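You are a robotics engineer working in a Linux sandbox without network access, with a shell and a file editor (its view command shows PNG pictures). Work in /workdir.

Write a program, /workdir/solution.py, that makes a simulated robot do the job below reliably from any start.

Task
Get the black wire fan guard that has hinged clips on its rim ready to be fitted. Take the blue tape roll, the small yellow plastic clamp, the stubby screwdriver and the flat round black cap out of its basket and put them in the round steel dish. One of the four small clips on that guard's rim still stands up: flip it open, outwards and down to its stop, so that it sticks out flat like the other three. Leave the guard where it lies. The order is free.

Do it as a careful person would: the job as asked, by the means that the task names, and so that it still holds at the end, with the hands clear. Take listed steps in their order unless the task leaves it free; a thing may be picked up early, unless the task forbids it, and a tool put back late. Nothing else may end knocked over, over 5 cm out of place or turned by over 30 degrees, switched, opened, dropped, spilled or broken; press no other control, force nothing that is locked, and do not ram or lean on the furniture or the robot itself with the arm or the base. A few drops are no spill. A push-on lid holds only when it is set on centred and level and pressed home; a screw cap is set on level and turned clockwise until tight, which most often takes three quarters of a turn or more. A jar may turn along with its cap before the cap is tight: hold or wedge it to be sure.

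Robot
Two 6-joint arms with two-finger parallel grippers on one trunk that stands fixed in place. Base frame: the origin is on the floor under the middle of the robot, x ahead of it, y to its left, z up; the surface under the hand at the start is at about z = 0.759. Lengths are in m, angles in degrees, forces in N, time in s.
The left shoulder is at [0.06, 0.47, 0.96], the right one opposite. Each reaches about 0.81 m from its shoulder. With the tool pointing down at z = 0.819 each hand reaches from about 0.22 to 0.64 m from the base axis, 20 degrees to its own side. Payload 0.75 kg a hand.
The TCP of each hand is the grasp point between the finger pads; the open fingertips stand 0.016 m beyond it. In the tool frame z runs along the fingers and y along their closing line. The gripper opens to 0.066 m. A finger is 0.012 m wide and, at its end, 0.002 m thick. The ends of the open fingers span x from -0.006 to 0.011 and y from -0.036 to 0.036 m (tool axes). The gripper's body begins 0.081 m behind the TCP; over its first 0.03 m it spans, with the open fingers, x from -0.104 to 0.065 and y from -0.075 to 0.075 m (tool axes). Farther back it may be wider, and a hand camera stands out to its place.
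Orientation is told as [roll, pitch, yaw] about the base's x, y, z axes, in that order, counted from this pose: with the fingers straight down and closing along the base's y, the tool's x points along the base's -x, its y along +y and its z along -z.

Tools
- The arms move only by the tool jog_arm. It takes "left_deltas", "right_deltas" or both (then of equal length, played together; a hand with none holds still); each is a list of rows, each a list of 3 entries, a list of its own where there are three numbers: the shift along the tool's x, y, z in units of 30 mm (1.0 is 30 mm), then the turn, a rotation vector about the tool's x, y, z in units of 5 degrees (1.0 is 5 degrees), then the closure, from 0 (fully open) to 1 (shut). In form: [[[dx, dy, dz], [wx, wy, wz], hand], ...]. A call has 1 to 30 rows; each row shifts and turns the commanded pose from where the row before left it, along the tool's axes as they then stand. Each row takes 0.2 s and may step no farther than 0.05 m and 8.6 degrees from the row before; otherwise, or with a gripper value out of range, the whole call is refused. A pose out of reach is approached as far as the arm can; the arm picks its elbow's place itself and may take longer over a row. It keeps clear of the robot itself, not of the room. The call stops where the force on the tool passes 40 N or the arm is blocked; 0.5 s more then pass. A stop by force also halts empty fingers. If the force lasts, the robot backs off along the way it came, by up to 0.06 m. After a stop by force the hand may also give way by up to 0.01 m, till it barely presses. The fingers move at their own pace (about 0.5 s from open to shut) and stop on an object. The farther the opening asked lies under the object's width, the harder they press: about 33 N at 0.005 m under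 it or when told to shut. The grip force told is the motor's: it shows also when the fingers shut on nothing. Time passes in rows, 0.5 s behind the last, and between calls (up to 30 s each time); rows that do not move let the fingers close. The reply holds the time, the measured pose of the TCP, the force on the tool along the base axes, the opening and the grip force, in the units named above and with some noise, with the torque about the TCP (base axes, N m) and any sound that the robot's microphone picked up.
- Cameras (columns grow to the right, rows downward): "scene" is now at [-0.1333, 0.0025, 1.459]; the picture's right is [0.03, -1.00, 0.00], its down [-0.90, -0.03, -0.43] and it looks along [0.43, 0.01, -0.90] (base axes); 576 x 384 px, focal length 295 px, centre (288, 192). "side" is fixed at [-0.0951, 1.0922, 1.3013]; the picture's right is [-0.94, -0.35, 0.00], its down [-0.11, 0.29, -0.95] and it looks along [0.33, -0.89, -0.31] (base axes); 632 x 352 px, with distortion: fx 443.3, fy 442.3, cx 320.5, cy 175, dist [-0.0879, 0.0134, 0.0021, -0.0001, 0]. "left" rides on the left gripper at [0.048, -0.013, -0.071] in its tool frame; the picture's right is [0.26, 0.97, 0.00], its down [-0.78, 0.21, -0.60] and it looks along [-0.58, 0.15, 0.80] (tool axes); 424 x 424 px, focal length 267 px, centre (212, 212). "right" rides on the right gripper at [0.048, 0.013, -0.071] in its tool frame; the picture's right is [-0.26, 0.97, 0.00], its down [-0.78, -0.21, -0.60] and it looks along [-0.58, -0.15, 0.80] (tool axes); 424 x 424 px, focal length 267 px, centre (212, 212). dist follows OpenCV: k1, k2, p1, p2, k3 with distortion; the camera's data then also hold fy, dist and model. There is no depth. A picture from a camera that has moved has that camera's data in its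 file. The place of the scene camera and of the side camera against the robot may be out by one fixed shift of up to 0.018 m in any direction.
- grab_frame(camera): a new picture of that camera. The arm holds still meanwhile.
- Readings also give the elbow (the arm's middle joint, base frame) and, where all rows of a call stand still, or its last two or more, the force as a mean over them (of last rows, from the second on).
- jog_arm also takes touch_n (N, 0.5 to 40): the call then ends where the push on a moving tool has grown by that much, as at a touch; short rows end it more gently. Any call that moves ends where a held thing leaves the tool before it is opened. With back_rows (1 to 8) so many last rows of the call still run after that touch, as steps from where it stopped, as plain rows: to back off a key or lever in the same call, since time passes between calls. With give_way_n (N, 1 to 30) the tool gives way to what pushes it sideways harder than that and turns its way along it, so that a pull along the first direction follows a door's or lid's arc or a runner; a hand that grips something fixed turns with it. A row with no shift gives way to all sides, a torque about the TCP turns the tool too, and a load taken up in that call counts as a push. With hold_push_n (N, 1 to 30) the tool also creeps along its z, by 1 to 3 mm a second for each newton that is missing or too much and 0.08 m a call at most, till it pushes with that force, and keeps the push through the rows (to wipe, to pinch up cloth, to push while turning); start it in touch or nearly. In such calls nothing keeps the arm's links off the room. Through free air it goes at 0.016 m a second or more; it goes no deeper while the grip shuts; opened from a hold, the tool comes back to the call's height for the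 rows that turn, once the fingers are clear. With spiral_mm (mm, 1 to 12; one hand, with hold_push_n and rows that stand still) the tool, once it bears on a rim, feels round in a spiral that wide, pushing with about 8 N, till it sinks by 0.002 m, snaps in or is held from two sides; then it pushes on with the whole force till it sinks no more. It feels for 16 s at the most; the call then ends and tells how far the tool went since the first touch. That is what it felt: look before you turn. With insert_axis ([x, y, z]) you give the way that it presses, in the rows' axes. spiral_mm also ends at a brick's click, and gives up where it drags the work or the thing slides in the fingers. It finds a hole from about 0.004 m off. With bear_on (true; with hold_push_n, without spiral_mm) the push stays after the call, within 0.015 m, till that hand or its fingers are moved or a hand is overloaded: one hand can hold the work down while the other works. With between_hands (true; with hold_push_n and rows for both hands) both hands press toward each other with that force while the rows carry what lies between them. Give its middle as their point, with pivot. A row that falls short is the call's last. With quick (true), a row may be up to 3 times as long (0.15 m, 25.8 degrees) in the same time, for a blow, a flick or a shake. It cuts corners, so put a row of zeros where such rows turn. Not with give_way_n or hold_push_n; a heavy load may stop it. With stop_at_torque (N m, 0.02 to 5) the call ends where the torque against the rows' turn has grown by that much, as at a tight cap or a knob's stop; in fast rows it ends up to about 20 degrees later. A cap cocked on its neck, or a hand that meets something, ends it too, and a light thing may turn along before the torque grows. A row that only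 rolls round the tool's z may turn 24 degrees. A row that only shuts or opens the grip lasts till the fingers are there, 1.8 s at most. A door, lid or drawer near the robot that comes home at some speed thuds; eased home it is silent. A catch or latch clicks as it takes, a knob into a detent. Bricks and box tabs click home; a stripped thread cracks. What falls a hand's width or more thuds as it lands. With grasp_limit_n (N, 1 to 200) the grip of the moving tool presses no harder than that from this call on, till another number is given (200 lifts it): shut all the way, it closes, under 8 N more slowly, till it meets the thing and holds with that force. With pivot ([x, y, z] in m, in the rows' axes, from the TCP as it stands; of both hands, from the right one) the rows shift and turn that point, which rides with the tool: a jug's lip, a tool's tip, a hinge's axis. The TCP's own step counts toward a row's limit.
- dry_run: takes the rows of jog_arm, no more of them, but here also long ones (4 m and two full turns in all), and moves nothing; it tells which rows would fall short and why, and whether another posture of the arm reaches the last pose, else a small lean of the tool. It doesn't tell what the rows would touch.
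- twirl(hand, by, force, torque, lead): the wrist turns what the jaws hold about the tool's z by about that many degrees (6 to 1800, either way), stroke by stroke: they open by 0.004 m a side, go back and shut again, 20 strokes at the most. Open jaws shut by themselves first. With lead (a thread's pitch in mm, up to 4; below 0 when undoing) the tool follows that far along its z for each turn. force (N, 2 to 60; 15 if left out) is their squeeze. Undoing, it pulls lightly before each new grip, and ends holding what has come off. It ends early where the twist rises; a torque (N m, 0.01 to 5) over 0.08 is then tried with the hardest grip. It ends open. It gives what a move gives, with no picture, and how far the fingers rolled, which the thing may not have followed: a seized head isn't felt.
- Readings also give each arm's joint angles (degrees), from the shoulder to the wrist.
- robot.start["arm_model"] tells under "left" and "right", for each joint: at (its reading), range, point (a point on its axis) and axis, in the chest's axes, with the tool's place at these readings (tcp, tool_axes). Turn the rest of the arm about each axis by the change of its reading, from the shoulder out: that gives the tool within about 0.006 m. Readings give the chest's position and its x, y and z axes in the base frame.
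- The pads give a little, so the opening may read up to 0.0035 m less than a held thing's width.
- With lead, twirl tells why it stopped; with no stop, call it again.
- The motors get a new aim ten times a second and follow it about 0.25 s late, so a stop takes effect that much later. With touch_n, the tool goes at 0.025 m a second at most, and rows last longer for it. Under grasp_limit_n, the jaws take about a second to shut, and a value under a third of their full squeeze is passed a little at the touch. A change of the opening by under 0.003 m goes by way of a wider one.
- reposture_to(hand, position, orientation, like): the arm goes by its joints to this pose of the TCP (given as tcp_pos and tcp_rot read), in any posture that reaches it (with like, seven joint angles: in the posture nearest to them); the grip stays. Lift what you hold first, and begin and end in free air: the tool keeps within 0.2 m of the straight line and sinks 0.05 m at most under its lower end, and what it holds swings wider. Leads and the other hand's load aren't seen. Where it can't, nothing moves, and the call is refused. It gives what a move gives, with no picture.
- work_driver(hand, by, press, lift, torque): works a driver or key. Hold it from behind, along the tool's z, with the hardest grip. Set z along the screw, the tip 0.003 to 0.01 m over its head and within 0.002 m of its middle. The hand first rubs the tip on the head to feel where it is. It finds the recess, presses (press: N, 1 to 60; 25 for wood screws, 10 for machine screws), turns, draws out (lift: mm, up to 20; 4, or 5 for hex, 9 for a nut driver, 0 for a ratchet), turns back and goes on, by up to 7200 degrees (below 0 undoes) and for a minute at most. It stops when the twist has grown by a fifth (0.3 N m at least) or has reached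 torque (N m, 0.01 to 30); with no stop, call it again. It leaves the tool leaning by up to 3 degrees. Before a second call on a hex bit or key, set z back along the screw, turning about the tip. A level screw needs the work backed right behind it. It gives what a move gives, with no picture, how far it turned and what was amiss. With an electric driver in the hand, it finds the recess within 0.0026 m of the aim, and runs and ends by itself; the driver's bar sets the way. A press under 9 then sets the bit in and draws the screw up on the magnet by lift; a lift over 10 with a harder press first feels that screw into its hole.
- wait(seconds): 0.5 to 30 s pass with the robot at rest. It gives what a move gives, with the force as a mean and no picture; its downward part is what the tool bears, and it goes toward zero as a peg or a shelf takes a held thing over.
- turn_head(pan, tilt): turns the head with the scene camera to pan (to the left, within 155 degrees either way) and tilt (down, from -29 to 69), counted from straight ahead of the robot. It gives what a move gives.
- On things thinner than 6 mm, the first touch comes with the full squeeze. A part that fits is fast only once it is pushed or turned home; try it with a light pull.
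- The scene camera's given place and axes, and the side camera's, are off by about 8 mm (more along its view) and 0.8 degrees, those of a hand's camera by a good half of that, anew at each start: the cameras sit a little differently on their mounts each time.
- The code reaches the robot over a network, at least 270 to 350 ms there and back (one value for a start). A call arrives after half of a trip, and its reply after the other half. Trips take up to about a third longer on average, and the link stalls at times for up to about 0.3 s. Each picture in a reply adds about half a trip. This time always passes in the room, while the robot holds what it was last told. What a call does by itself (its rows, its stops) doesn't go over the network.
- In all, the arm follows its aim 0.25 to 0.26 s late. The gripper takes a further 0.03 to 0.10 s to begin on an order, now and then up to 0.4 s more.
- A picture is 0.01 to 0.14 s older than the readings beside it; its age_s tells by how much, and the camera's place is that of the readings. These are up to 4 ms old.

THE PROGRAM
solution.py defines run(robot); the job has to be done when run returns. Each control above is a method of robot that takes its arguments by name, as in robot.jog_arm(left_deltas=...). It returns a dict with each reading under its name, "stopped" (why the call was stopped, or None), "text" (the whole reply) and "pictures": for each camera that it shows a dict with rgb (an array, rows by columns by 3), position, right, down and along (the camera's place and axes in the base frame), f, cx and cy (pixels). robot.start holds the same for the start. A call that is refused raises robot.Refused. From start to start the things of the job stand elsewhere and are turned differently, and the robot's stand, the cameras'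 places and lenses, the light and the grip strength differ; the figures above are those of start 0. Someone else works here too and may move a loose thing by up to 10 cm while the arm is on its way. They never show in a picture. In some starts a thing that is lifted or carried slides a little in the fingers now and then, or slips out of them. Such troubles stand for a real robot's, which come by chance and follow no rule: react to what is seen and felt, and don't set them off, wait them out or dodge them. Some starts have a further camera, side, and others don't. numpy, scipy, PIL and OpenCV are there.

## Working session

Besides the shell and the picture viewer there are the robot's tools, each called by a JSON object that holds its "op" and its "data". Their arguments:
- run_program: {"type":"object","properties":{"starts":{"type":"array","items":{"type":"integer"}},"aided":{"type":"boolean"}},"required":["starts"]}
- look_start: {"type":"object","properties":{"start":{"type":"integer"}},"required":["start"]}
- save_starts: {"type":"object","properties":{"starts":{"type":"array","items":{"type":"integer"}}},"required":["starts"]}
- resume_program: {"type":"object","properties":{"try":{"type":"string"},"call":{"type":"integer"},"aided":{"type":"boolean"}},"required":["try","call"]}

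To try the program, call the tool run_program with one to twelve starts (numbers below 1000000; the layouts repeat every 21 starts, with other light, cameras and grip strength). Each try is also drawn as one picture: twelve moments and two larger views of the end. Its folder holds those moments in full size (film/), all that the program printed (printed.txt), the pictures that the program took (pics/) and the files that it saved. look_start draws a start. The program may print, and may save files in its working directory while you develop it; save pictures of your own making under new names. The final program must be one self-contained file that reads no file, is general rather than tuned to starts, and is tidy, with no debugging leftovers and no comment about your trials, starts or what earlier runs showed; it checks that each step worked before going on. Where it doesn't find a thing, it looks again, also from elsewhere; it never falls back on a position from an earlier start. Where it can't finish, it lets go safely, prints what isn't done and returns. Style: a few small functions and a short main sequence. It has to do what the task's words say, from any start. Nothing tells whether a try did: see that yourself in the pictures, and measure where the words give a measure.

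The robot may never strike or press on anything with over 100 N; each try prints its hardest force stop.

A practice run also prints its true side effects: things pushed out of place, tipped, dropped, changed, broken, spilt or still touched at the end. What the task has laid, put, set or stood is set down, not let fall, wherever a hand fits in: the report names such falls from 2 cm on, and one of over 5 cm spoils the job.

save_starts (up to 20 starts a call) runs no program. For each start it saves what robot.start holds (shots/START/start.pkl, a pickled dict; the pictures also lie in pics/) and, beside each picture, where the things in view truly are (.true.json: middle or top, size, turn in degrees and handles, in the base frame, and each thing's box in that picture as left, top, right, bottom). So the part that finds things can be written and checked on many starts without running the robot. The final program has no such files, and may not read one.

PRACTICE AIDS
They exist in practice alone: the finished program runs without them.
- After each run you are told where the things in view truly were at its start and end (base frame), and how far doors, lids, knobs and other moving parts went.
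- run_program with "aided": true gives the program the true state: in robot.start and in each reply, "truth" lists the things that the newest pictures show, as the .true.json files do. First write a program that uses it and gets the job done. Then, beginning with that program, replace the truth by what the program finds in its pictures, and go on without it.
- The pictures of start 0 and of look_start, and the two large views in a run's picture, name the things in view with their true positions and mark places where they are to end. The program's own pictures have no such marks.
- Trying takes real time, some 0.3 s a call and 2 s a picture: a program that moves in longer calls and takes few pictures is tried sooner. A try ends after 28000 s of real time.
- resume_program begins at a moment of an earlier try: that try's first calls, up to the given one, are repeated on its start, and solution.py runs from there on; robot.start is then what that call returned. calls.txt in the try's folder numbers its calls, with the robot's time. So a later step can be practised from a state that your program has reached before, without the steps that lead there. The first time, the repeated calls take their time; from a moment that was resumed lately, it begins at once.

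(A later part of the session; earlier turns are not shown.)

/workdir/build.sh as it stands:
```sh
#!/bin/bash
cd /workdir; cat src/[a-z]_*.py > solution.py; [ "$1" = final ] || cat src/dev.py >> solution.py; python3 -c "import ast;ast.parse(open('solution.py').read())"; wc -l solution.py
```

```bash
cd /workdir && ./build.sh && cat src/a_head.py src/b_arm.py src/c_view.py
```

```text
1128 solution.py
"""Empty the fan guard's basket into the steel dish and flip its standing clip open.

The head camera gives a map of the bench. The readings of a hand are some degrees off, so each arm
calibrates itself: its camera against its own fingertips, and its wrist against the rings of the guard.
A thing that no single arm can take all the way is set down on the bench for the other arm.

A pose is (x, y, z, yaw, lean) of the fingertips' middle; a spot is (x, y, yaw) of a thing.
"""
from collections import namedtuple
from itertools import product

import cv2
import numpy as np
from scipy import ndimage
from scipy.optimize import least_squares
from scipy.spatial.transform import Rotation

TABLE = 0.759
UP = np.array([0.0, 0.0, 1.0])
RISE = np.array([0.0, 0.0, 1.0, 0.0, 0.0])

# The arm and its gripper, in tool axes.
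JOINTS = [0, 1, 3, 4, 5, 6]
LAG = np.radians([[0.2, 1.6, 0.4, -0.1, 0.15, 0.25], [-0.1, -0.55, -0.35, -0.3, -0.2, 0.0]])  # going down, up
FRICTION = 6.8  # the most that the upward force reads on the way down through free air
REACH, WRIST = 0.575, 0.2155
OPEN = 0.066
TIP = np.array([0.0027, 0.0, 0.0155])
FINGER = [(0.0, -0.005, 0.005, 0.002), (0.02, -0.0085, 0.0093, 0.0095), (0.04, -0.012, 0.014, 0.018),
          (0.05, -0.014, 0.021, 0.022), (0.07, -0.017, 0.024, 0.028)]  # way up, from x, to x, thickness
CAMERA = np.array([[x, y, -0.078] for x in (0.03, 0.066) for y in (-0.03, 0.0, 0.03)])
BODY = np.array([[x, y, -0.0965] for x in np.linspace(-0.107, 0.062, 5) for y in np.linspace(-0.075, 0.075, 5)
                 if abs(x + 0.0225) > 0.08 or abs(y) > 0.07])
STANCES = list(product((0.0, np.pi), (0.0, 0.2, 0.4)))  # the hand's turn and lean
APPROACH, LET_GO = 0.018, 0.007  # opening beyond a thing's width

# The guard: rings of (radius, height, width, whether a wire or an edge), and (radius, height) profiles.
RIM_R, RIM_Z = 0.130, TABLE + 0.043
RINGS = [(RIM_R, RIM_Z, 0.0045, True), (0.1001, TABLE + 0.0094, 0.0025, True), (0.0233, TABLE + 0.002, 0.003, False)]
BASKET = np.transpose([(0.047, TABLE + 0.004), (0.1, TABLE + 0.009), (0.12, TABLE + 0.018), (RIM_R, RIM_Z)])
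CLIPS, PINS = np.array([0, 90, 170, 244]), np.array([39, 218])  # degrees round the rim from one of the clips
CLIP = np.array([list(product((0.0042, back), (foot, 0.023), (-0.0022, 0.0022)))  # outward, up, along from the hinge
                 for back, foot in ((0.0055, 0.0), (0.0075, 0.0195))])  # corners of a standing clip's blade and knob

DISH_R, DISH_Z, DISH_FLOOR_R, DISH_FLOOR_Z = 0.0755, TABLE + 0.042, 0.064, TABLE + 0.014


# A way to hold a thing: its width there, the place and the hand's turn in the thing's own axes, the lean, a cost.
Grip = namedtuple("Grip", "width along beside turn lean cost")


class Trouble(Exception):
    """A step did not work."""


# ---------------------------------------------------------------- geometry

def turn(axis, angle):
    return cv2.Rodrigues(np.asarray(axis, float) * angle)[0]


def turn_between(first, second):
    """The rotation vector, in base axes, that takes the first orientation to the second."""
    return Rotation.from_matrix(second @ first.T).as_rotvec()


def heading(angle):
    return np.stack([np.cos(angle), np.sin(angle)], -1)


def bearing(vector):
    return np.arctan2(vector[..., 1], vector[..., 0])


def wrap(angle):
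    return (angle + np.pi) % (2 * np.pi) - np.pi


def apart(first, second):
    return np.hypot(first[..., 0] - second[..., 0], first[..., 1] - second[..., 1])


def at(place, *more):
    """The place's x and y followed by further coordinates."""
    return np.stack(np.broadcast_arrays(place[..., 0], place[..., 1], *more), -1)


def raised(poses, z):
    return at(poses, z, poses[..., 3], poses[..., 4])


def angles(count):
    return np.arange(count) * 2 * np.pi / count


def grid(half, cell):
    line = np.arange(-round(half / cell), round(half / cell) + 1) * cell
    return np.stack(np.meshgrid(line, line, indexing="ij"), -1)


def attitude(yaw, lean):
    """Tool axes with the fingers down, leaning toward the yaw; they close level and across it."""
    ahead, cos, sin = at(heading(yaw), 0.0), np.cos(lean)[..., None], np.sin(lean)[..., None]
    return np.stack([-cos * ahead - sin * UP, np.cross(UP, ahead), sin * ahead - cos * UP], -1)


def carried(poses, points):
    """Where points of the tool are at these poses."""
    return poses[..., None, :3] + points @ attitude(poses[..., 3], poses[..., 4]).swapaxes(-1, -2)


def finger_shape(side, gap):
    """Corners of a finger's cross sections."""
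    return np.array([[[x, side * (gap / 2 + y), -up] for x in (back, front) for y in (0, thick)]
                     for up, back, front, thick in FINGER])


def hand_shape(gap):
    """Points of the hand that come down beside a thing."""
    return np.vstack([*finger_shape(1, gap)[:3], *finger_shape(-1, gap)[:3], CAMERA])


# ---------------------------------------------------------------- arms

class Arm:
    """An arm that is steered by its joints' angles, making up for their offsets and their friction."""

    def __init__(self, robot, side):
        model = robot.start["arm_model"][side]
        chest = np.array(robot.start["chest position"])
        self.robot, self.side, sign = robot, side, 1 if side == "left" else -1
        self.zero = np.radians(model["at"])[JOINTS]
        self.range = np.radians(model["range"])[JOINTS]
        self.points = np.array(model["point"])[JOINTS] + chest
        self.axes = np.array([model["axis"][j] / np.linalg.norm(model["axis"][j]) for j in JOINTS])
        self.tool = Rotation.from_matrix(np.transpose(model["tool_axes"])).as_matrix()
        self.tip = np.array(model["tcp"]) + chest + self.tool @ TIP
        self.shoulder = self.points[1]
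        self.home = at(self.shoulder + [0.22, 0.05 * sign, 0], TABLE + 0.22, 0.0, 0.0)
        self.lens = np.array([0.0481, -0.0125 * sign, -0.0712]) - TIP
        self.lens_axes = Rotation.from_matrix(np.transpose([[0.256 * sign, 0.9667, 0.0],
                                                            [-0.7757, 0.2054 * sign, -0.5968],
                                                            [-0.5769, 0.1527 * sign, 0.8024]])).as_matrix()
        self.error = np.zeros(5)  # offsets of two wrist joints, and the shift into the map
        self.guard_views = None  # the views that it was calibrated with
        self.way = np.zeros(6, int)  # 1 where the joint last went up
        self.opening = OPEN
        self.read(robot.start)
        self.command = self.joints

    def forward(self, joints, error=np.zeros(5)):
        """Place, axes and Jacobian of the fingertips at these readings."""
        axes, shift, lines = np.eye(3), error[2:], []
        for axis, point, angle in zip(self.axes, self.points, joints - self.zero + np.r_[0, 0, 0, error[:2], 0]):
            lines.append((axes @ axis, axes @ point + shift))
            joint = turn(axis, angle)
            shift, axes = shift + axes @ (point - joint @ point), axes @ joint
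        tip = axes @ self.tip + shift
        spins, points = np.array(lines).transpose(1, 0, 2)
        return tip, axes @ self.tool, np.vstack([np.cross(spins, tip - points).T, spins.T])

    def inverse(self, place, axes, joints, error=np.zeros(5)):
        """The joint angles for a place and axes of the fingertips, and how far they miss."""
        for _ in range(60):
            tip, tool, jacobian = self.forward(joints, error)
            miss = np.r_[place - tip, turn_between(tool, axes)]
            if np.abs(miss).max() < 2e-5:
                break
            step = np.linalg.solve(jacobian.T @ jacobian + 1e-4 * np.eye(6), jacobian.T @ miss)
            joints = np.clip(joints + np.clip(step, -0.3, 0.3), *self.range.T)
        return joints, np.abs(miss).max()

    def read(self, reply):
        axes = Rotation.from_euler("xyz", reply[self.side + "_tcp_rot"], degrees=True).as_matrix() * [-1, 1, -1]
        rough = np.radians(reply[self.side + "_joint angles"])[JOINTS]
        self.joints = self.inverse(reply[self.side + "_tcp_pos"] + axes @ TIP, axes, rough)[0]
        self.gap, self.push = reply[self.side + "_finger_gap"], reply[self.side + "_ft_force"][2]

    def unwound(self, pose):
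        """The pose with its yaw within half a turn of the arm's own direction."""
        ahead = bearing(pose[:3] - self.shoulder)
        return np.r_[pose[:3], ahead + wrap(pose[3] - ahead), pose[4]]

    def pose(self):
        tip, axes, _ = self.forward(self.joints, self.error)
        return self.unwound(np.r_[tip, bearing(-axes[:, 0]), np.arcsin(-axes[2, 0])])

    def strain(self, poses):
        """A cost that rises steeply toward the ends of the reach and of the wrist's roll."""
        wrist = carried(poses, np.array([[0.0, 0.0, -WRIST]]))[..., 0, :] - self.shoulder - self.error[2:]
        roll = np.abs(wrap(poses[..., 3] - bearing(wrist)))
        return (np.exp((np.linalg.norm(wrist, axis=-1) - REACH) / 0.005) + np.exp((roll - 2.3) / 0.1)
                + 0.15 * roll + 8 * poses[..., 4] ** 2)

    def play(self, commands, rest, **options):
        """Run through these commanded joint angles, then stand still for some rows."""
        closure = float(np.clip(1 - self.opening / OPEN, 0, 1))
        poses = [self.forward(joints)[:2] for joints in [self.command] + commands]
        rows = []
        for (place, axes), (goal, goal_axes) in zip(poses, poses[1:]):
            shift = axes.T @ (goal - goal_axes @ TIP - place + axes @ TIP)
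            spin = np.degrees(axes.T @ turn_between(axes, goal_axes))
            parts = int(max(np.linalg.norm(shift) / 0.049, np.linalg.norm(spin) / 8.5)) + 1
            for part in range(parts):
                step = Rotation.from_rotvec(-spin * part / parts, degrees=True).apply(shift / parts)
                rows.append([(step / 0.03).tolist(), (spin / parts / 5).tolist(), closure])
        rows += [[[0, 0, 0], [0, 0, 0], closure]] * rest
        for first in range(0, len(rows), 30):
            reply = self.robot.jog_arm(**{self.side + "_deltas": rows[first:first + 30]}, **options)
            self.read(reply)
            if reply["stopped"]:
                self.command = self.joints
                raise Trouble(f"the {self.side} arm stopped: {reply['stopped']}")
        self.command = commands[-1] if commands else self.command

    def move(self, path, step=0.03, free=True):
        """Go along straight lines through the poses; what a free move misses is made up for in the next."""
        joints, way, commands, pose = self.joints, self.way, [], self.pose()
        for goal in map(self.unwound, path):
            count = int(max(np.linalg.norm((goal - pose)[:3]) / step, np.linalg.norm((goal - pose)[3:]) / 0.125)) + 1
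            for pose in np.linspace(pose, goal, count + 1)[1:]:
                after, miss = self.inverse(pose[:3], attitude(*pose[3:]), joints, self.error)
                if miss > 0.002:
                    raise Trouble(f"a pose is out of the {self.side} arm's reach")
                way = np.where(np.abs(after - joints) > 3e-4, after > joints, way).astype(int)
                joints = after
                commands.append(joints - LAG[way, range(6)])
        self.way = way
        self.play(commands, 1)
        if free:
            self.command = self.command + 0.8 * (self.joints - joints)

    def lower(self, pose, beyond, hang=0.0):
        """Go down in steps till something is touched, at most so far beyond the pose; tells the height left."""
        clear = max(0.036, hang + 0.004)
        self.move([pose + clear * RISE], step=0.012)
        for height in (0.059, 0.047, 0.035, 0.022, 0.01, 0.004, 0.0, -0.004, -0.008, -0.012):
            if -beyond <= height < clear - 0.01:
                self.move([pose + height * RISE], step=0.006, free=False)
                left = self.pose()[2] - pose[2]
                if left - height > (0.003 if self.push > FRICTION else 0.006 + 0.2 * height):
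                    self.move([pose + left * RISE], free=False)
                    break
        return left

    def lift(self, z):
        pose = self.pose()
        self.move([pose + max(z - pose[2], 0) * RISE], step=0.015)

    def grip(self, opening, squeeze=200):
        self.opening = min(opening, OPEN)
        self.play([], 2, grasp_limit_n=squeeze)

    def holds(self, width=0.004):
        return self.opening == 0 and self.gap > 0.4 * width

    def look(self):
        return View(self.robot.grab_frame(camera=self.side)["pictures"][self.side], self)


# ---------------------------------------------------------------- pictures

class View:
    """A picture and its camera's pose; that of a hand's camera follows the arm's calibration."""

    def __init__(self, picture, arm=None):
        self.rgb = self.whole = picture["rgb"].astype(np.float32)
        paleness = self.rgb.min(2)
        self.white = self.rgb[paleness >= np.percentile(paleness, 85)].mean(0)
        self.focal, self.middle = picture["f"], np.array([picture["cx"], picture["cy"]]) - 0.5
        self.place = np.array(picture["position"])
        self.axes = np.transpose([picture["right"], picture["down"], picture["along"]])
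        if arm:
            self.arm, self.joints, self.gap = arm, arm.joints, arm.gap
            self.hide_fingers()

    def aim(self, error):
        self.tip, self.tool, _ = self.arm.forward(self.joints, error)
        self.place, self.axes = self.tip + self.tool @ self.arm.lens, self.tool @ self.arm.lens_axes

    def hide_fingers(self):
        self.aim(self.arm.error)
        fingers = [self.tip + finger_shape(side, self.gap) @ self.tool.T for side in (1, -1)]
        mask = self.cover(np.vstack(pair) for sections in fingers for pair in zip(sections, sections[1:]))
        self.rgb = np.where(ndimage.maximum_filter(mask, 7)[..., None], np.nan, self.whole)

    def cover(self, bodies):
        """The pixels that convex bodies cover, each given by its corners."""
        mask = np.zeros(self.whole.shape[:2], np.uint8)
        for corners in bodies:
            cv2.fillConvexPoly(mask, cv2.convexHull((16 * self.project(corners)).round().astype(np.int32)), 1, shift=4)
        return mask > 0

    def project(self, points):
        local = (points - self.place) @ self.axes
        return self.middle + self.focal * local[..., :2] / np.maximum(local[..., 2:], 0.005)

    def sample(self, pixels):
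        """The colours at these pixels as shares of white, not a number where nothing is seen."""
        flat = pixels.reshape(len(pixels), -1, 2).astype(np.float32)
        colours = cv2.remap(self.rgb, flat, None, cv2.INTER_LINEAR, borderValue=(np.nan,) * 3)
        return colours.reshape(pixels.shape[:-1] + (3,)) / self.white

    def plan(self, centre, z, half, cell):
        """The level plane at this height as seen from above: the cells' places and colours."""
        places = centre[:2] + grid(half, cell)
        return places, self.sample(self.project(at(places, z)))


def shade(colours):
    return np.log(colours.mean(-1) + 0.05)


def ramp(value, low, high):
    return np.clip((value - low) / (high - low), 0, 1)


def correlate(feature, pattern):
    return cv2.filter2D(np.nan_to_num(feature).astype(np.float32), -1, pattern.astype(np.float32),
                        borderType=cv2.BORDER_CONSTANT)


def peak(places, score, allowed):
    """The best allowed place and its score."""
    score = np.where(allowed, score, -1)
    return places[np.unravel_index(score.argmax(), score.shape)], float(score.max())


def band(offsets, radius, width):
    return np.exp(-((np.linalg.norm(offsets, axis=-1) - radius) / width) ** 2)


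def calibrate_lens(arm, views):
    """Find where the camera sits from the outline of the open fingertips."""
    image = np.sqrt(cv2.GaussianBlur(np.mean([view.whole for view in views], (0, 3)), (0, 0), 1.0))
    outline = np.array([[0.0093, 0.0423, -0.02], [0.0048, 0.0345, 0], [0.0048, 0.033, 0],
                        [-0.0048, 0.033, 0], [-0.0085, 0.033, -0.02]])
    share = np.linspace(0.1, 0.9, 8)[:, None, None]
    for half, cell in ((0.015, 0.0012), (0.0016, 0.0004), (0.0004, 0.0002)):
        line = grid(half, cell)[:, 0, 0]
        trials = arm.lens + np.stack(np.meshgrid(line, line, line), -1).reshape(-1, 3)
        contrast = 0
        for side in (1, -1):
            local = (outline[:, None] * [1, side, 1] - trials) @ arm.lens_axes
            pixels = views[0].middle + views[0].focal * local[..., :2] / local[..., 2:]
            for first in (0, 2, 3):
                edge = pixels[first + 1] - pixels[first]
                outward = edge[:, ::-1] * [-side, side] / np.linalg.norm(edge, axis=1, keepdims=True)
                for way in (1, -1):
                    spots = pixels[first] + share * edge + 1.5 * way * outward
                    contrast += way * ndimage.map_coordinates(image, spots.T[::-1], order=1).sum(1)
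        arm.lens = trials[np.argmax(contrast)]
    for view in views:
        view.hide_fingers()


def trace_ring(view, centre, ring, reach):
    """Look across a circle for its image: its points, the pixels where they are seen, and the normals there."""
    radius, z, width, is_wire = ring
    count = int(40 + 900 * radius)
    points = at(centre + radius * heading(angles(count)), z)
    pixels = view.project(points)
    along = np.roll(pixels, -1, 0) - np.roll(pixels, 1, 0)
    along /= np.linalg.norm(along, axis=1, keepdims=True) + 1e-9
    normal = along[:, ::-1] * [-1, 1]
    scale = view.focal / np.maximum((points - view.place) @ view.axes[:, 2], 0.03)
    offsets = np.arange(-int(6 * reach / width) - 8, int(6 * reach / width) + 9) * width / 6
    sideways = np.linspace(-0.002, 0.002, 7)[:, None] * along[:, None, None]
    spots = offsets[:, None, None] * normal[:, None, None] + sideways
    profile = view.sample(pixels[:, None, None] + scale[:, None, None, None] * spots).mean(2)
    profile = shade(profile) if is_wire else 3 * np.sqrt(profile.mean(-1))

    def mean(*steps):
        return np.mean([np.roll(profile, -step, 1) for step in steps], 0)[:, 7:-7]

    if is_wire:
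        response = np.minimum(mean(-7, -6, -5), mean(5, 6, 7)) - mean(-2, -1, 0, 1, 2)
    else:
        response = mean(-1, -2, -3) - mean(1, 2, 3)
    offsets, best = offsets[7:-7], np.nan_to_num(response).argmax(1)
    height = response[np.arange(count), best]
    near = np.abs(np.arange(len(offsets)) - best[:, None]) <= 4
    weights = np.where(near, np.maximum(response - 0.6 * height[:, None], 0), 0)
    found = (height > 0.1) & np.isfinite(weights).all(1) & (best > 0) & (best < len(offsets) - 1)
    offset = (weights[found] * offsets).sum(1) / weights[found].sum(1)
    return points[found], pixels[found] + (offset * scale[found])[:, None] * normal[found], normal[found]


def fit_rings(views, centre, before, doubt):
    """The arm's error that lays the guard's rings on their images, and how many points agree."""
    def misses(trial):
        parts = []
        for view, (points, pixels, normals) in zip(views, traces):
            view.aim(trial)
            parts.append(((view.project(points) - pixels) * normals).sum(1) / max(0.6, 200 * reach))
        miss = np.concatenate(parts)
        return np.r_[(trial - before) / doubt, np.sign(miss) * np.sqrt(np.log1p(miss ** 2))]

    error = before
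    for reach, rings in ((0.012, RINGS[:1]), (0.006, RINGS[:1]), (0.006, RINGS), (0.003, RINGS), (0.002, RINGS)):
        traces = []
        for view in views:
            view.aim(error)
            traced = [trace_ring(view, centre, ring, reach) for ring in rings]
            traces.append([np.concatenate(part) for part in zip(*traced)])
        error = least_squares(misses, error, x_scale=[0.005, 0.005, 0.001, 0.001, 0.001], max_nfev=20).x
    return error, int((np.abs(misses(error)[len(error):]) < 1).sum())


def calibrate_wrist(views, guard):
    """The arm's error, and how many points agree: the wrist offsets that make the rim roundest are refined."""
    guesses = []
    for offsets in grid(0.18, 0.06).reshape(-1, 2):
        for view in views:
            view.aim(np.r_[offsets, 0, 0, 0])
        places, scores = zip(*(spot_guard(view, guard, 0.1) for view in views))
        guesses.append((sum(scores), np.r_[offsets, guard - places[np.argmax(scores)], 0]))
    fits = []
    for _, error in sorted(guesses, key=lambda guess: guess[0])[-3:]:
        for _ in range(2):
            error, agree = fit_rings(views, guard, error, [0.03, 0.03, 0.05, 0.05, 0.005])
        fits.append((error, agree))
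    return max(fits, key=lambda fit: fit[1])


def spot_guard(view, near, half):
    """The guard's rim is a thin dark circle."""
    places, colours = view.plan(near, RIM_Z, half + 0.15, 0.002)
    level = shade(colours)
    wire = cv2.morphologyEx(np.nan_to_num(level, nan=-3.0), cv2.MORPH_BLACKHAT, np.ones((7, 7), np.uint8))
    rim, outer, inner = (band(grid(0.15, 0.002), RIM_R + more, 0.003) for more in (0, 0.012, -0.012))
    score = correlate(np.minimum(wire, 1.2) * np.isfinite(level), (rim - (outer + inner) / 2) / rim.sum())
    return peak(places, score, apart(places, near) < half)


def spot_dish(view, near, half, cell):
    """The dish's rim and floor are circles of edges that face its centre; the score is per length in sight."""
    offsets, score = grid(0.085, cell), 0
    for radius, z, weight in ((DISH_R, DISH_Z, 0.6), (DISH_FLOOR_R, DISH_FLOOR_Z, 0.4)):
        places, colours = view.plan(near, z, half + 0.085, cell)
        down, across = np.gradient(cv2.GaussianBlur(shade(colours), (5, 5), 0.8))
        edges = np.nan_to_num(down + 1j * across) ** 2
        edges /= np.abs(edges) + 0.03 ** 2
        ring = band(offsets, radius, 0.001 + cell)
        spokes = ring * np.exp(2j * bearing(offsets))
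        seen = np.maximum(correlate(np.isfinite(down + across), ring), 0.3 * ring.sum())
        score += weight * (correlate(edges.real, spokes.real) + correlate(edges.imag, spokes.imag)) / seen
    return peak(places, score, apart(places, near) < half)


def find_clips(view, centre):
    """The clips' angles, from the uneven spacing of what sticks out of the rim; the least flat one comes first."""
    places = centre + (RIM_R + np.linspace(0.012, 0.026, 6))[:, None] * heading(angles(360))[:, None]
    level = view.sample(view.project(at(places, RIM_Z - 0.006))).mean(-1)
    beside = np.minimum(np.roll(level, 7, 0), np.roll(level, -7, 0))
    marks = np.nan_to_num(((beside - level) / (beside + level + 0.05)).mean(1))
    marks = ndimage.maximum_filter1d(ndimage.uniform_filter1d(marks, 3, mode="wrap"), 3, mode="wrap").clip(0)
    clips = (CLIPS + np.argmax(sum(np.roll(marks, -offset) ** 0.5 for offset in np.r_[CLIPS, PINS]))) % 360
    return np.radians(clips[np.argsort(marks[clips])])


def measure_clip(view, centre, near):
    """The angle of the clip near an angle, its swing from upright, and how well its outline fits what is dark."""
    def outline(angle, swing):
        outward, up, along = np.moveaxis(CLIP @ turn(UP, swing), -1, 0)[..., None]
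        places = centre + (RIM_R + outward) * heading(angle) + along * heading(angle + np.pi / 2)
        return view.cover(at(places, RIM_Z + up[..., 0])) & outside

    level = np.nan_to_num(shade(view.rgb / view.white), nan=-3.0)
    dark = 2 * ramp(cv2.morphologyEx(level, cv2.MORPH_BLACKHAT, np.ones((25, 25), np.uint8)), 0.3, 1.1) - 1
    outside = ~view.cover([at(centre + (RIM_R + 0.0035) * heading(near + np.linspace(-0.7, 0.7, 40)), RIM_Z)])
    best = np.array([near, 0.85])
    for halves in ([0.18, 0.9], [0.025, 0.2]):
        trials = best + grid(1, 0.1).reshape(-1, 2) * halves
        best = max(trials, key=lambda trial: dark[outline(*trial)].sum())
    return *best, dark[outline(*best)].sum() / max(outline(*best).sum(), 50)
```

```bash
cd /workdir && cat src/d_things.py src/e_bench.py
```

```text
# ---------------------------------------------------------------- the things

def drum(radius, *heights):
    return np.vstack([at(radius * heading(angles(24)), z) for z in heights])


def barrel(*sections):
    """Points on the screwdriver, which lies along x, from sections of (x, radius)."""
    return np.vstack([np.roll(drum(radius, x), 1, 1) for x, radius in sections]) + 0.0165 * UP


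def colour_maps(colours, cell):
    """How blue, yellow, dark and black each cell is; thin wires and glints don't count."""
    red, green, blue = np.moveaxis(np.nan_to_num(colours, nan=0.45), -1, 0)
    warm, bright = np.minimum(red, green), np.max([red, green, blue], 0)
    solid = cv2.medianBlur(np.uint8(200 * bright.clip(0, 1)), 2 * round(0.002 / cell) + 1) / 200
    return {"blue": ramp((blue - red) / (blue + red + 0.15), 0.1, 0.24),
            "yellow": ramp((warm - blue) / (warm + blue + 0.15), 0.15, 0.35),
            "dark": ramp(solid, 0.5, 0.3), "black": ramp(solid, 0.36, 0.16)}


class Thing:
    """A thing to move: its holds as (width, along, beside, turn), the best one first; its slot in the dish; its
    outline as discs of (x, radius, height of the underside); and its convex parts by colour."""

    def __init__(self, name, height, holds, slot, discs, parts):
        self.name, self.height, self.slot, self.parts = name, height, slot, parts
        self.grips = [Grip(width, along, beside, yaw + flip, lean, 6 * rank)
                      for rank, (width, along, beside, yaw) in enumerate(holds) for flip, lean in STANCES]
        self.along, self.radii, self.under = np.transpose(discs)
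        self.is_round, self.is_thin = len(discs) == 1, height < 0.01
        self.length = np.max(np.abs(self.along) + self.radii)
        self.hang = self.length + self.grips[0].beside  # how far it hangs down if it swivels at the fingertips
        self.carry_z = RIM_Z + 0.015 + self.hang
        self.spot, self.is_set_down, self.failures = None, False, 0

    def discs(self, spots):
        return spots[..., None, :2] + self.along[:, None] * heading(spots[..., 2:])

    def turns(self, spots):
        """The spots with all the yaws that come to the same."""
        return at(spots[..., None, :], spots[..., 2:] + angles(24 if self.is_round else 1))

    def patterns(self, eye, yaw, cell):
        """The look on the plane of its top from an eye at this offset, as weights for each colour."""
        size = round((self.length + 0.025) / cell)
        labels = np.zeros((2 * size + 1,) * 2, np.uint8)
        parts = [(label, points @ turn(UP, yaw).T - self.height * UP) for label, (_, points) in enumerate(self.parts)]
        for label, points in sorted(parts, key=lambda part: part[1].mean(0) @ eye):
            flat = eye[:2] + (points - eye)[:, :2] * eye[2] / (eye - points)[:, 2:]
            corners = (16 * (flat[:, ::-1] / cell + size)).round().astype(np.int32)
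            cv2.fillConvexPoly(labels, cv2.convexHull(corners), label + 1, shift=4)
        colours = np.array([""] + [colour for colour, _ in self.parts])[labels]
        near = (ndimage.distance_transform_edt(labels == 0) * cell < 0.006) & (colours != "any")
        own = {colour: colours == colour for colour, _ in self.parts if colour not in ("any", "pale")}
        return {colour: cells / max(cells.sum(), 1) - (near & ~cells) / (near & ~cells).sum()
                for colour, cells in own.items()}

    def match(self, view, near, half, yaws, cell, bench):
        z = bench.floor(near) + self.height
        places, colours = view.plan(near, z, half + self.length + 0.015, cell)
        maps, allowed = colour_maps(colours, cell), (apart(places, near) < half) & bench.has_room(self, places)
        trials = []
        for yaw in near[2] + (np.zeros(1) if self.is_round else yaws):
            patterns = self.patterns(view.place - at(near, z), yaw, cell)
            fits = [correlate(maps[key], patterns[key]).clip(0) for key in patterns]
            place, score = peak(places, np.prod(fits, 0) ** (1 / len(fits)), allowed)
            trials.append((at(place, yaw), score - 0.005 * abs(wrap(yaw - near[2]))))
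        return max(trials, key=lambda trial: trial[1])

    def seek(self, view, near, half, bench):
        """Its most likely spot in a view, within half of a spot near by, and the likeness there."""
        spot, likeness = self.match(view, near, half, angles(24), 0.002, bench)
        if likeness < 0.25:
            return spot, likeness
        return self.match(view, spot, 0.01, np.linspace(-0.2, 0.2, 9), 0.0008, bench)

    def find(self, view, near, half, bench):
        """Its spot in a close view, or None."""
        spot, likeness = self.seek(view, near, half, bench)
        enough = 0.43 if self.is_thin else 0.5 if bench.in_dish(spot) else 0.6
        return spot if likeness > enough else None


def make_things():
    """The things in the order in which they go into the dish."""
    box = np.array([[x, y, z] for x in (-0.0135, 0.0135) for y in (-0.007, 0.007) for z in (0, 0.005)])
    return [Thing("black cap", 0.008, [(0.049, 0, 0, 0)], (-0.025, -0.0194, 0.0), [(0, 0.025, 0)],
                  [("black", drum(0.0245, 0, 0.008)), ("any", drum(0.0175, 0.0085))]),
            Thing("yellow clamp", 0.007, [(0.014, 0, 0, 0), (0.027, 0, 0, np.pi / 2)], (0.03, 0.0297, 1.6),
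                  [(-0.007, 0.009, 0), (0.007, 0.009, 0)], [("yellow", box)]),
            Thing("stubby screwdriver", 0.033, [(0.035, 0, 0, 0), (0.006, 0.04, 0, 0)], (-0.016, 0.029, 0.0),
                  [(-0.012, 0.018, 0), (-0.001, 0.017, 0), (0.013, 0.012, 0),
                   (0.038, 0.004, 0.013), (0.063, 0.004, 0.013)],
                  [("blue", barrel((-0.0265, 0.007), (-0.0245, 0.0125), (-0.019, 0.0175))),
                   ("dark", barrel((-0.019, 0.0175), (0.002, 0.016), (0.013, 0.01))),
                   ("blue", barrel((0.013, 0.01), (0.0205, 0.011))), ("any", barrel((0.0205, 0.003), (0.067, 0.003)))]),
            Thing("tape roll", 0.019, [(0.014, 0, 0.0237, 0)], (0.0134, -0.0217, 0.0), [(0, 0.031, 0)],
                  [("blue", drum(0.031, 0, 0.019)), ("pale", drum(0.019, 0.019))])]


# ---------------------------------------------------------------- the map, and plans on it

class Bench:
    """Where the guard, the dish and the things are, and where the bench is bare or cluttered."""

    def __init__(self):
        self.things = make_things()
        self.guard = self.dish = self.clips = self.corner = self.to_edge = self.to_clutter = self.worktop = None
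        self.chance = np.random.default_rng(0)

    def chart(self, view):
        """Make the map from the head camera's view; tells whether it shows the guard and the dish."""
        ahead = np.array([0.35, 0.0])
        guard = spot_guard(view, ahead, 0.5)[0]
        eye, trials = view.place, []
        for share in np.linspace(0.95, 1.05, 11):  # the rim's size tells the camera's distance
            view.place = at(guard, RIM_Z) + share * (eye - at(guard, RIM_Z))
            trials.append((*spot_guard(view, guard, 0.02), view.place))
        guard, guard_score, view.place = max(trials, key=lambda trial: trial[1])
        dish, dish_score = spot_dish(view, ahead, 0.6, 0.002)
        if guard_score < 0.15 or dish_score < 0.33 or apart(guard, dish) < RIM_R + DISH_R:
            return False
        places, colours = view.plan(guard, TABLE, 0.8, 0.005)
        bare = (colours.min(-1) > 0.7) & (np.ptp(colours, axis=-1) < 0.15)
        at_rims = places + (RIM_Z - TABLE) / (view.place[2] - TABLE) * (view.place[:2] - places)
        hidden = np.any([(apart(where, guard) < RIM_R + 0.006) | (apart(where, dish) < DISH_R + 0.006)
                         for where in (places, at_rims)], 0)
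        labels = ndimage.label(ndimage.binary_closing(bare | hidden))[0]
        bare = labels == labels[len(labels) // 2, len(labels) // 2]
        past_edge = np.logical_or.accumulate(bare)
        labels = ndimage.label(ndimage.binary_opening(~bare & past_edge, iterations=2))[0]
        clutter = (labels > 0) & (np.bincount(labels.ravel())[labels] > 400)
        clutter = ndimage.binary_dilation(clutter, np.ones((1, 3)), 0, hidden)  # it goes on sideways where hidden
        self.guard, self.dish, self.clips, self.corner = guard, dish, find_clips(view, guard), places[0, 0]
        self.worktop = ndimage.maximum_filter1d(past_edge, 21) & ~clutter
        self.to_edge = ndimage.distance_transform_edt(bare & ~clutter, 0.005)
        self.to_clutter = 0.005 * (ndimage.distance_transform_edt(~clutter) - ndimage.distance_transform_edt(clutter))
        return True

    def look_up(self, distances, places):
        cells = ((places[..., :2] - self.corner) / 0.005).round().astype(int).clip(0, len(distances) - 1)
        return distances[cells[..., 0], cells[..., 1]]

    def open_space(self, places):
        return self.look_up(self.to_clutter, places)

    def has_room(self, thing, places):
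        """Whether a thing can be at these places: on the bench, and not inside a tall thing."""
        room = self.look_up(self.worktop, places)
        for other in self.things:
            if other is not thing and other.spot is not None and not other.is_thin:
                for centre, radius in zip(other.discs(other.spot), other.radii):
                    room = room & ((apart(places, centre) > radius) | self.in_dish(places))
        return room

    def in_dish(self, places):
        return apart(places, self.dish) < DISH_FLOOR_R

    def floor(self, places):
        return np.where(self.in_dish(places), DISH_FLOOR_Z, np.interp(apart(places, self.guard), *BASKET, right=TABLE))

    def move_dish(self, dish):
        for thing in self.contents():
            thing.spot = thing.spot + at(dish - self.dish, 0.0)
        self.dish = dish

    def contents(self):
        return [thing for thing in self.things if thing.spot is not None and self.in_dish(thing.spot)]

    def stored(self):
        """The things that were set down in the dish and don't stick out over its rim."""
        return [thing for thing in self.contents()
                if thing.is_set_down and apart(thing.discs(thing.spot), self.dish).max() < DISH_R]

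    def unstored(self):
        return [thing for thing in self.things if thing not in self.stored()]

    def missing(self):
        return [thing for thing in self.things if thing.spot is None]

    def neighbours(self, thing):
        """The other things and their spots. In the dish, a tall thing may come to lie partly on a thin one."""
        return {other: other.spot for other in self.things if other is not thing and other.spot is not None
                and not (other.is_thin and not thing.is_thin and self.in_dish(other.spot))}

    def tightness(self, points, radii, places, neighbours):
        """A cost for coming down at these places with discs that end close to the guard, the dish or a thing."""
        gaps = np.inf
        for centre, inner, bottom, flare, outer, top in (
                (self.guard, 0.105, TABLE, 0.5, RIM_R + 0.034, RIM_Z + 0.003),
                (self.dish, DISH_FLOOR_R, DISH_FLOOR_Z, 0.27, DISH_R + 0.009, DISH_Z)):
            radius, inside = apart(points, centre), apart(places, centre)[..., None] < inner + 0.01
            gap = np.where(inside, inner + flare * (points[..., 2] - bottom) - radius, radius - outer)
            gaps = np.minimum(gaps, np.maximum(gap - radii, 2 * (points[..., 2] - top)))
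        for thing, spots in neighbours.items():
            above = points[..., 2] - self.floor(spots)[..., None] - thing.height
            for centres, radius in zip(np.moveaxis(thing.discs(spots), -2, 0), thing.radii):
                gaps = np.minimum(gaps, np.maximum(apart(points, centres[..., None, :]) - radius - radii, 2 * above))
        return shortfall(gaps.min(-1), 0.002, 0.0015)

    def crowding(self, poses):
        """A cost for bringing the gripper's body over clutter, which may be tall."""
        return shortfall(self.open_space(carried(poses, BODY)).min(-1), 0.022, 0.005)

    def hold(self, thing, spots, grip):
        """The poses in which the hand holds a thing at these spots."""
        place = spots[..., :2] + grip.along * heading(spots[..., 2]) + grip.beside * heading(spots[..., 2] + np.pi / 2)
        z = self.floor(place) + 0.005 * np.sin(grip.lean) + 0.004 * (not thing.is_thin)
        return at(place, z, spots[..., 2] + grip.turn, grip.lean)

    def efforts(self, thing, spots, arms, neighbours):
        """For each arm and grip, what it costs to hold a thing at these spots."""
        costs = {}
        for grip in thing.grips:
            poses = self.hold(thing, spots, grip)
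            hands = hand_shape(grip.width + LET_GO), hand_shape(grip.width + APPROACH)
            hand = carried(poses, np.where(self.in_dish(spots)[..., None, None], *hands))
            cost = grip.cost + self.tightness(hand, 0, spots, neighbours) + self.crowding(poses)
            costs.update({(arm, grip): cost + arm.strain(raised(poses, thing.carry_z)) for arm in arms})
        return costs

    def slot(self, thing, arms):
        """Its slot, with the packing turned and mirrored to suit the hands and what the dish already holds."""
        turns, mirrors, cost, slots = np.tile(angles(24), 2), np.repeat([1, -1], 24), 0, {}
        for other in self.things:
            x, y, yaw = other.slot
            places = self.dish + x * heading(turns) + y * heading(turns + mirrors * np.pi / 2)
            slots[other] = at(places, turns + mirrors * yaw)
            if other in self.stored():
                cost += 600 * (apart(other.discs(slots[other]).mean(-2), other.discs(other.spot).mean(-2)))
            else:
                earlier = {one: slots[one][:, None] for one in list(slots)[:-1] if one.is_thin <= other.is_thin}
                cost += np.min(list(self.efforts(other, other.turns(slots[other]), arms, earlier).values()), (0, 2))
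        return slots[thing][cost.argmin()]

    def free_spots(self, thing, slot):
        """Spots in the dish and spots on the way there, by place and yaw, and what each costs."""
        middle = (self.guard + self.dish) / 2
        inside, outside = slot[:2] + grid(0.024, 0.003).reshape(-1, 2), middle + grid(0.2, 0.0125).reshape(-1, 2)
        places = np.vstack([inside[self.in_dish(inside)], outside[~self.in_dish(outside)]])
        spots = at(places[:, None], slot[2] + angles(24))
        discs, in_dish = at(thing.discs(spots), self.floor(spots)[..., None] + thing.under), self.in_dish(spots)
        astray = apart(thing.discs(spots).mean(-2), thing.discs(slot).mean(-2))
        to_edge = (self.look_up(self.to_edge, discs) - thing.radii).min(-1)
        by_way = 5 + 5 * apart(spots, middle) + 3 * (self.floor(spots) > TABLE) + shortfall(to_edge, 0.02, 0.004)
        cost = self.tightness(discs, thing.radii + 0.006 * ~in_dish[..., None], spots, self.neighbours(thing))
        cost += np.where(in_dish, (astray / 0.004) ** 2, by_way)
        keep = cost.min(1) < np.where(in_dish[:, 0], cost[in_dish].min(), 0) + 20
        return spots[keep], cost[keep]

    def clear_spot(self, thing, arm, grip):
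        """A spot on the bare bench, well away from its edge, for what this arm holds."""
        spots, cost = self.free_spots(thing, at(self.dish, 0.0))
        cost += self.efforts(thing, spots, [arm], self.neighbours(thing))[arm, grip]
        cost += shortfall(self.look_up(self.to_edge, thing.discs(spots)).min(-1), 0.04, 0.01)
        return spots.reshape(-1, 3)[np.where(self.floor(spots) > TABLE, np.inf, cost).argmin()]

    def plan(self, thing, arms):
        """The first leg of the cheapest way to the dish: the arm, its grip, and the spots to take from and put at."""
        spots, cost = self.free_spots(thing, self.slot(thing, arms))
        starts, in_dish = thing.turns(thing.spot), self.in_dish(spots)
        takes, puts = (self.efforts(thing, where, arms, self.neighbours(thing)) for where in (starts, spots))
        for take in takes.values():  # a retry may then be done in another way
            take += thing.failures * self.chance.random(len(take))
        onward = np.min([put + (cost + put)[in_dish].min() for put in puts.values()], 0)
        cost += np.where(in_dish, 0, onward.min(1, keepdims=True) if thing.is_round else onward)
        key = min(puts, key=lambda key: takes[key].min() + (cost + puts[key]).min())
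        return *key, starts[takes[key].argmin()], spots.reshape(-1, 3)[(cost + puts[key]).argmin()]


def shortfall(value, wanted, scale):
    """A cost that is about 3 at the wanted value and grows evenly below it."""
    return 4 * np.logaddexp(0, (wanted - value) / scale)
```

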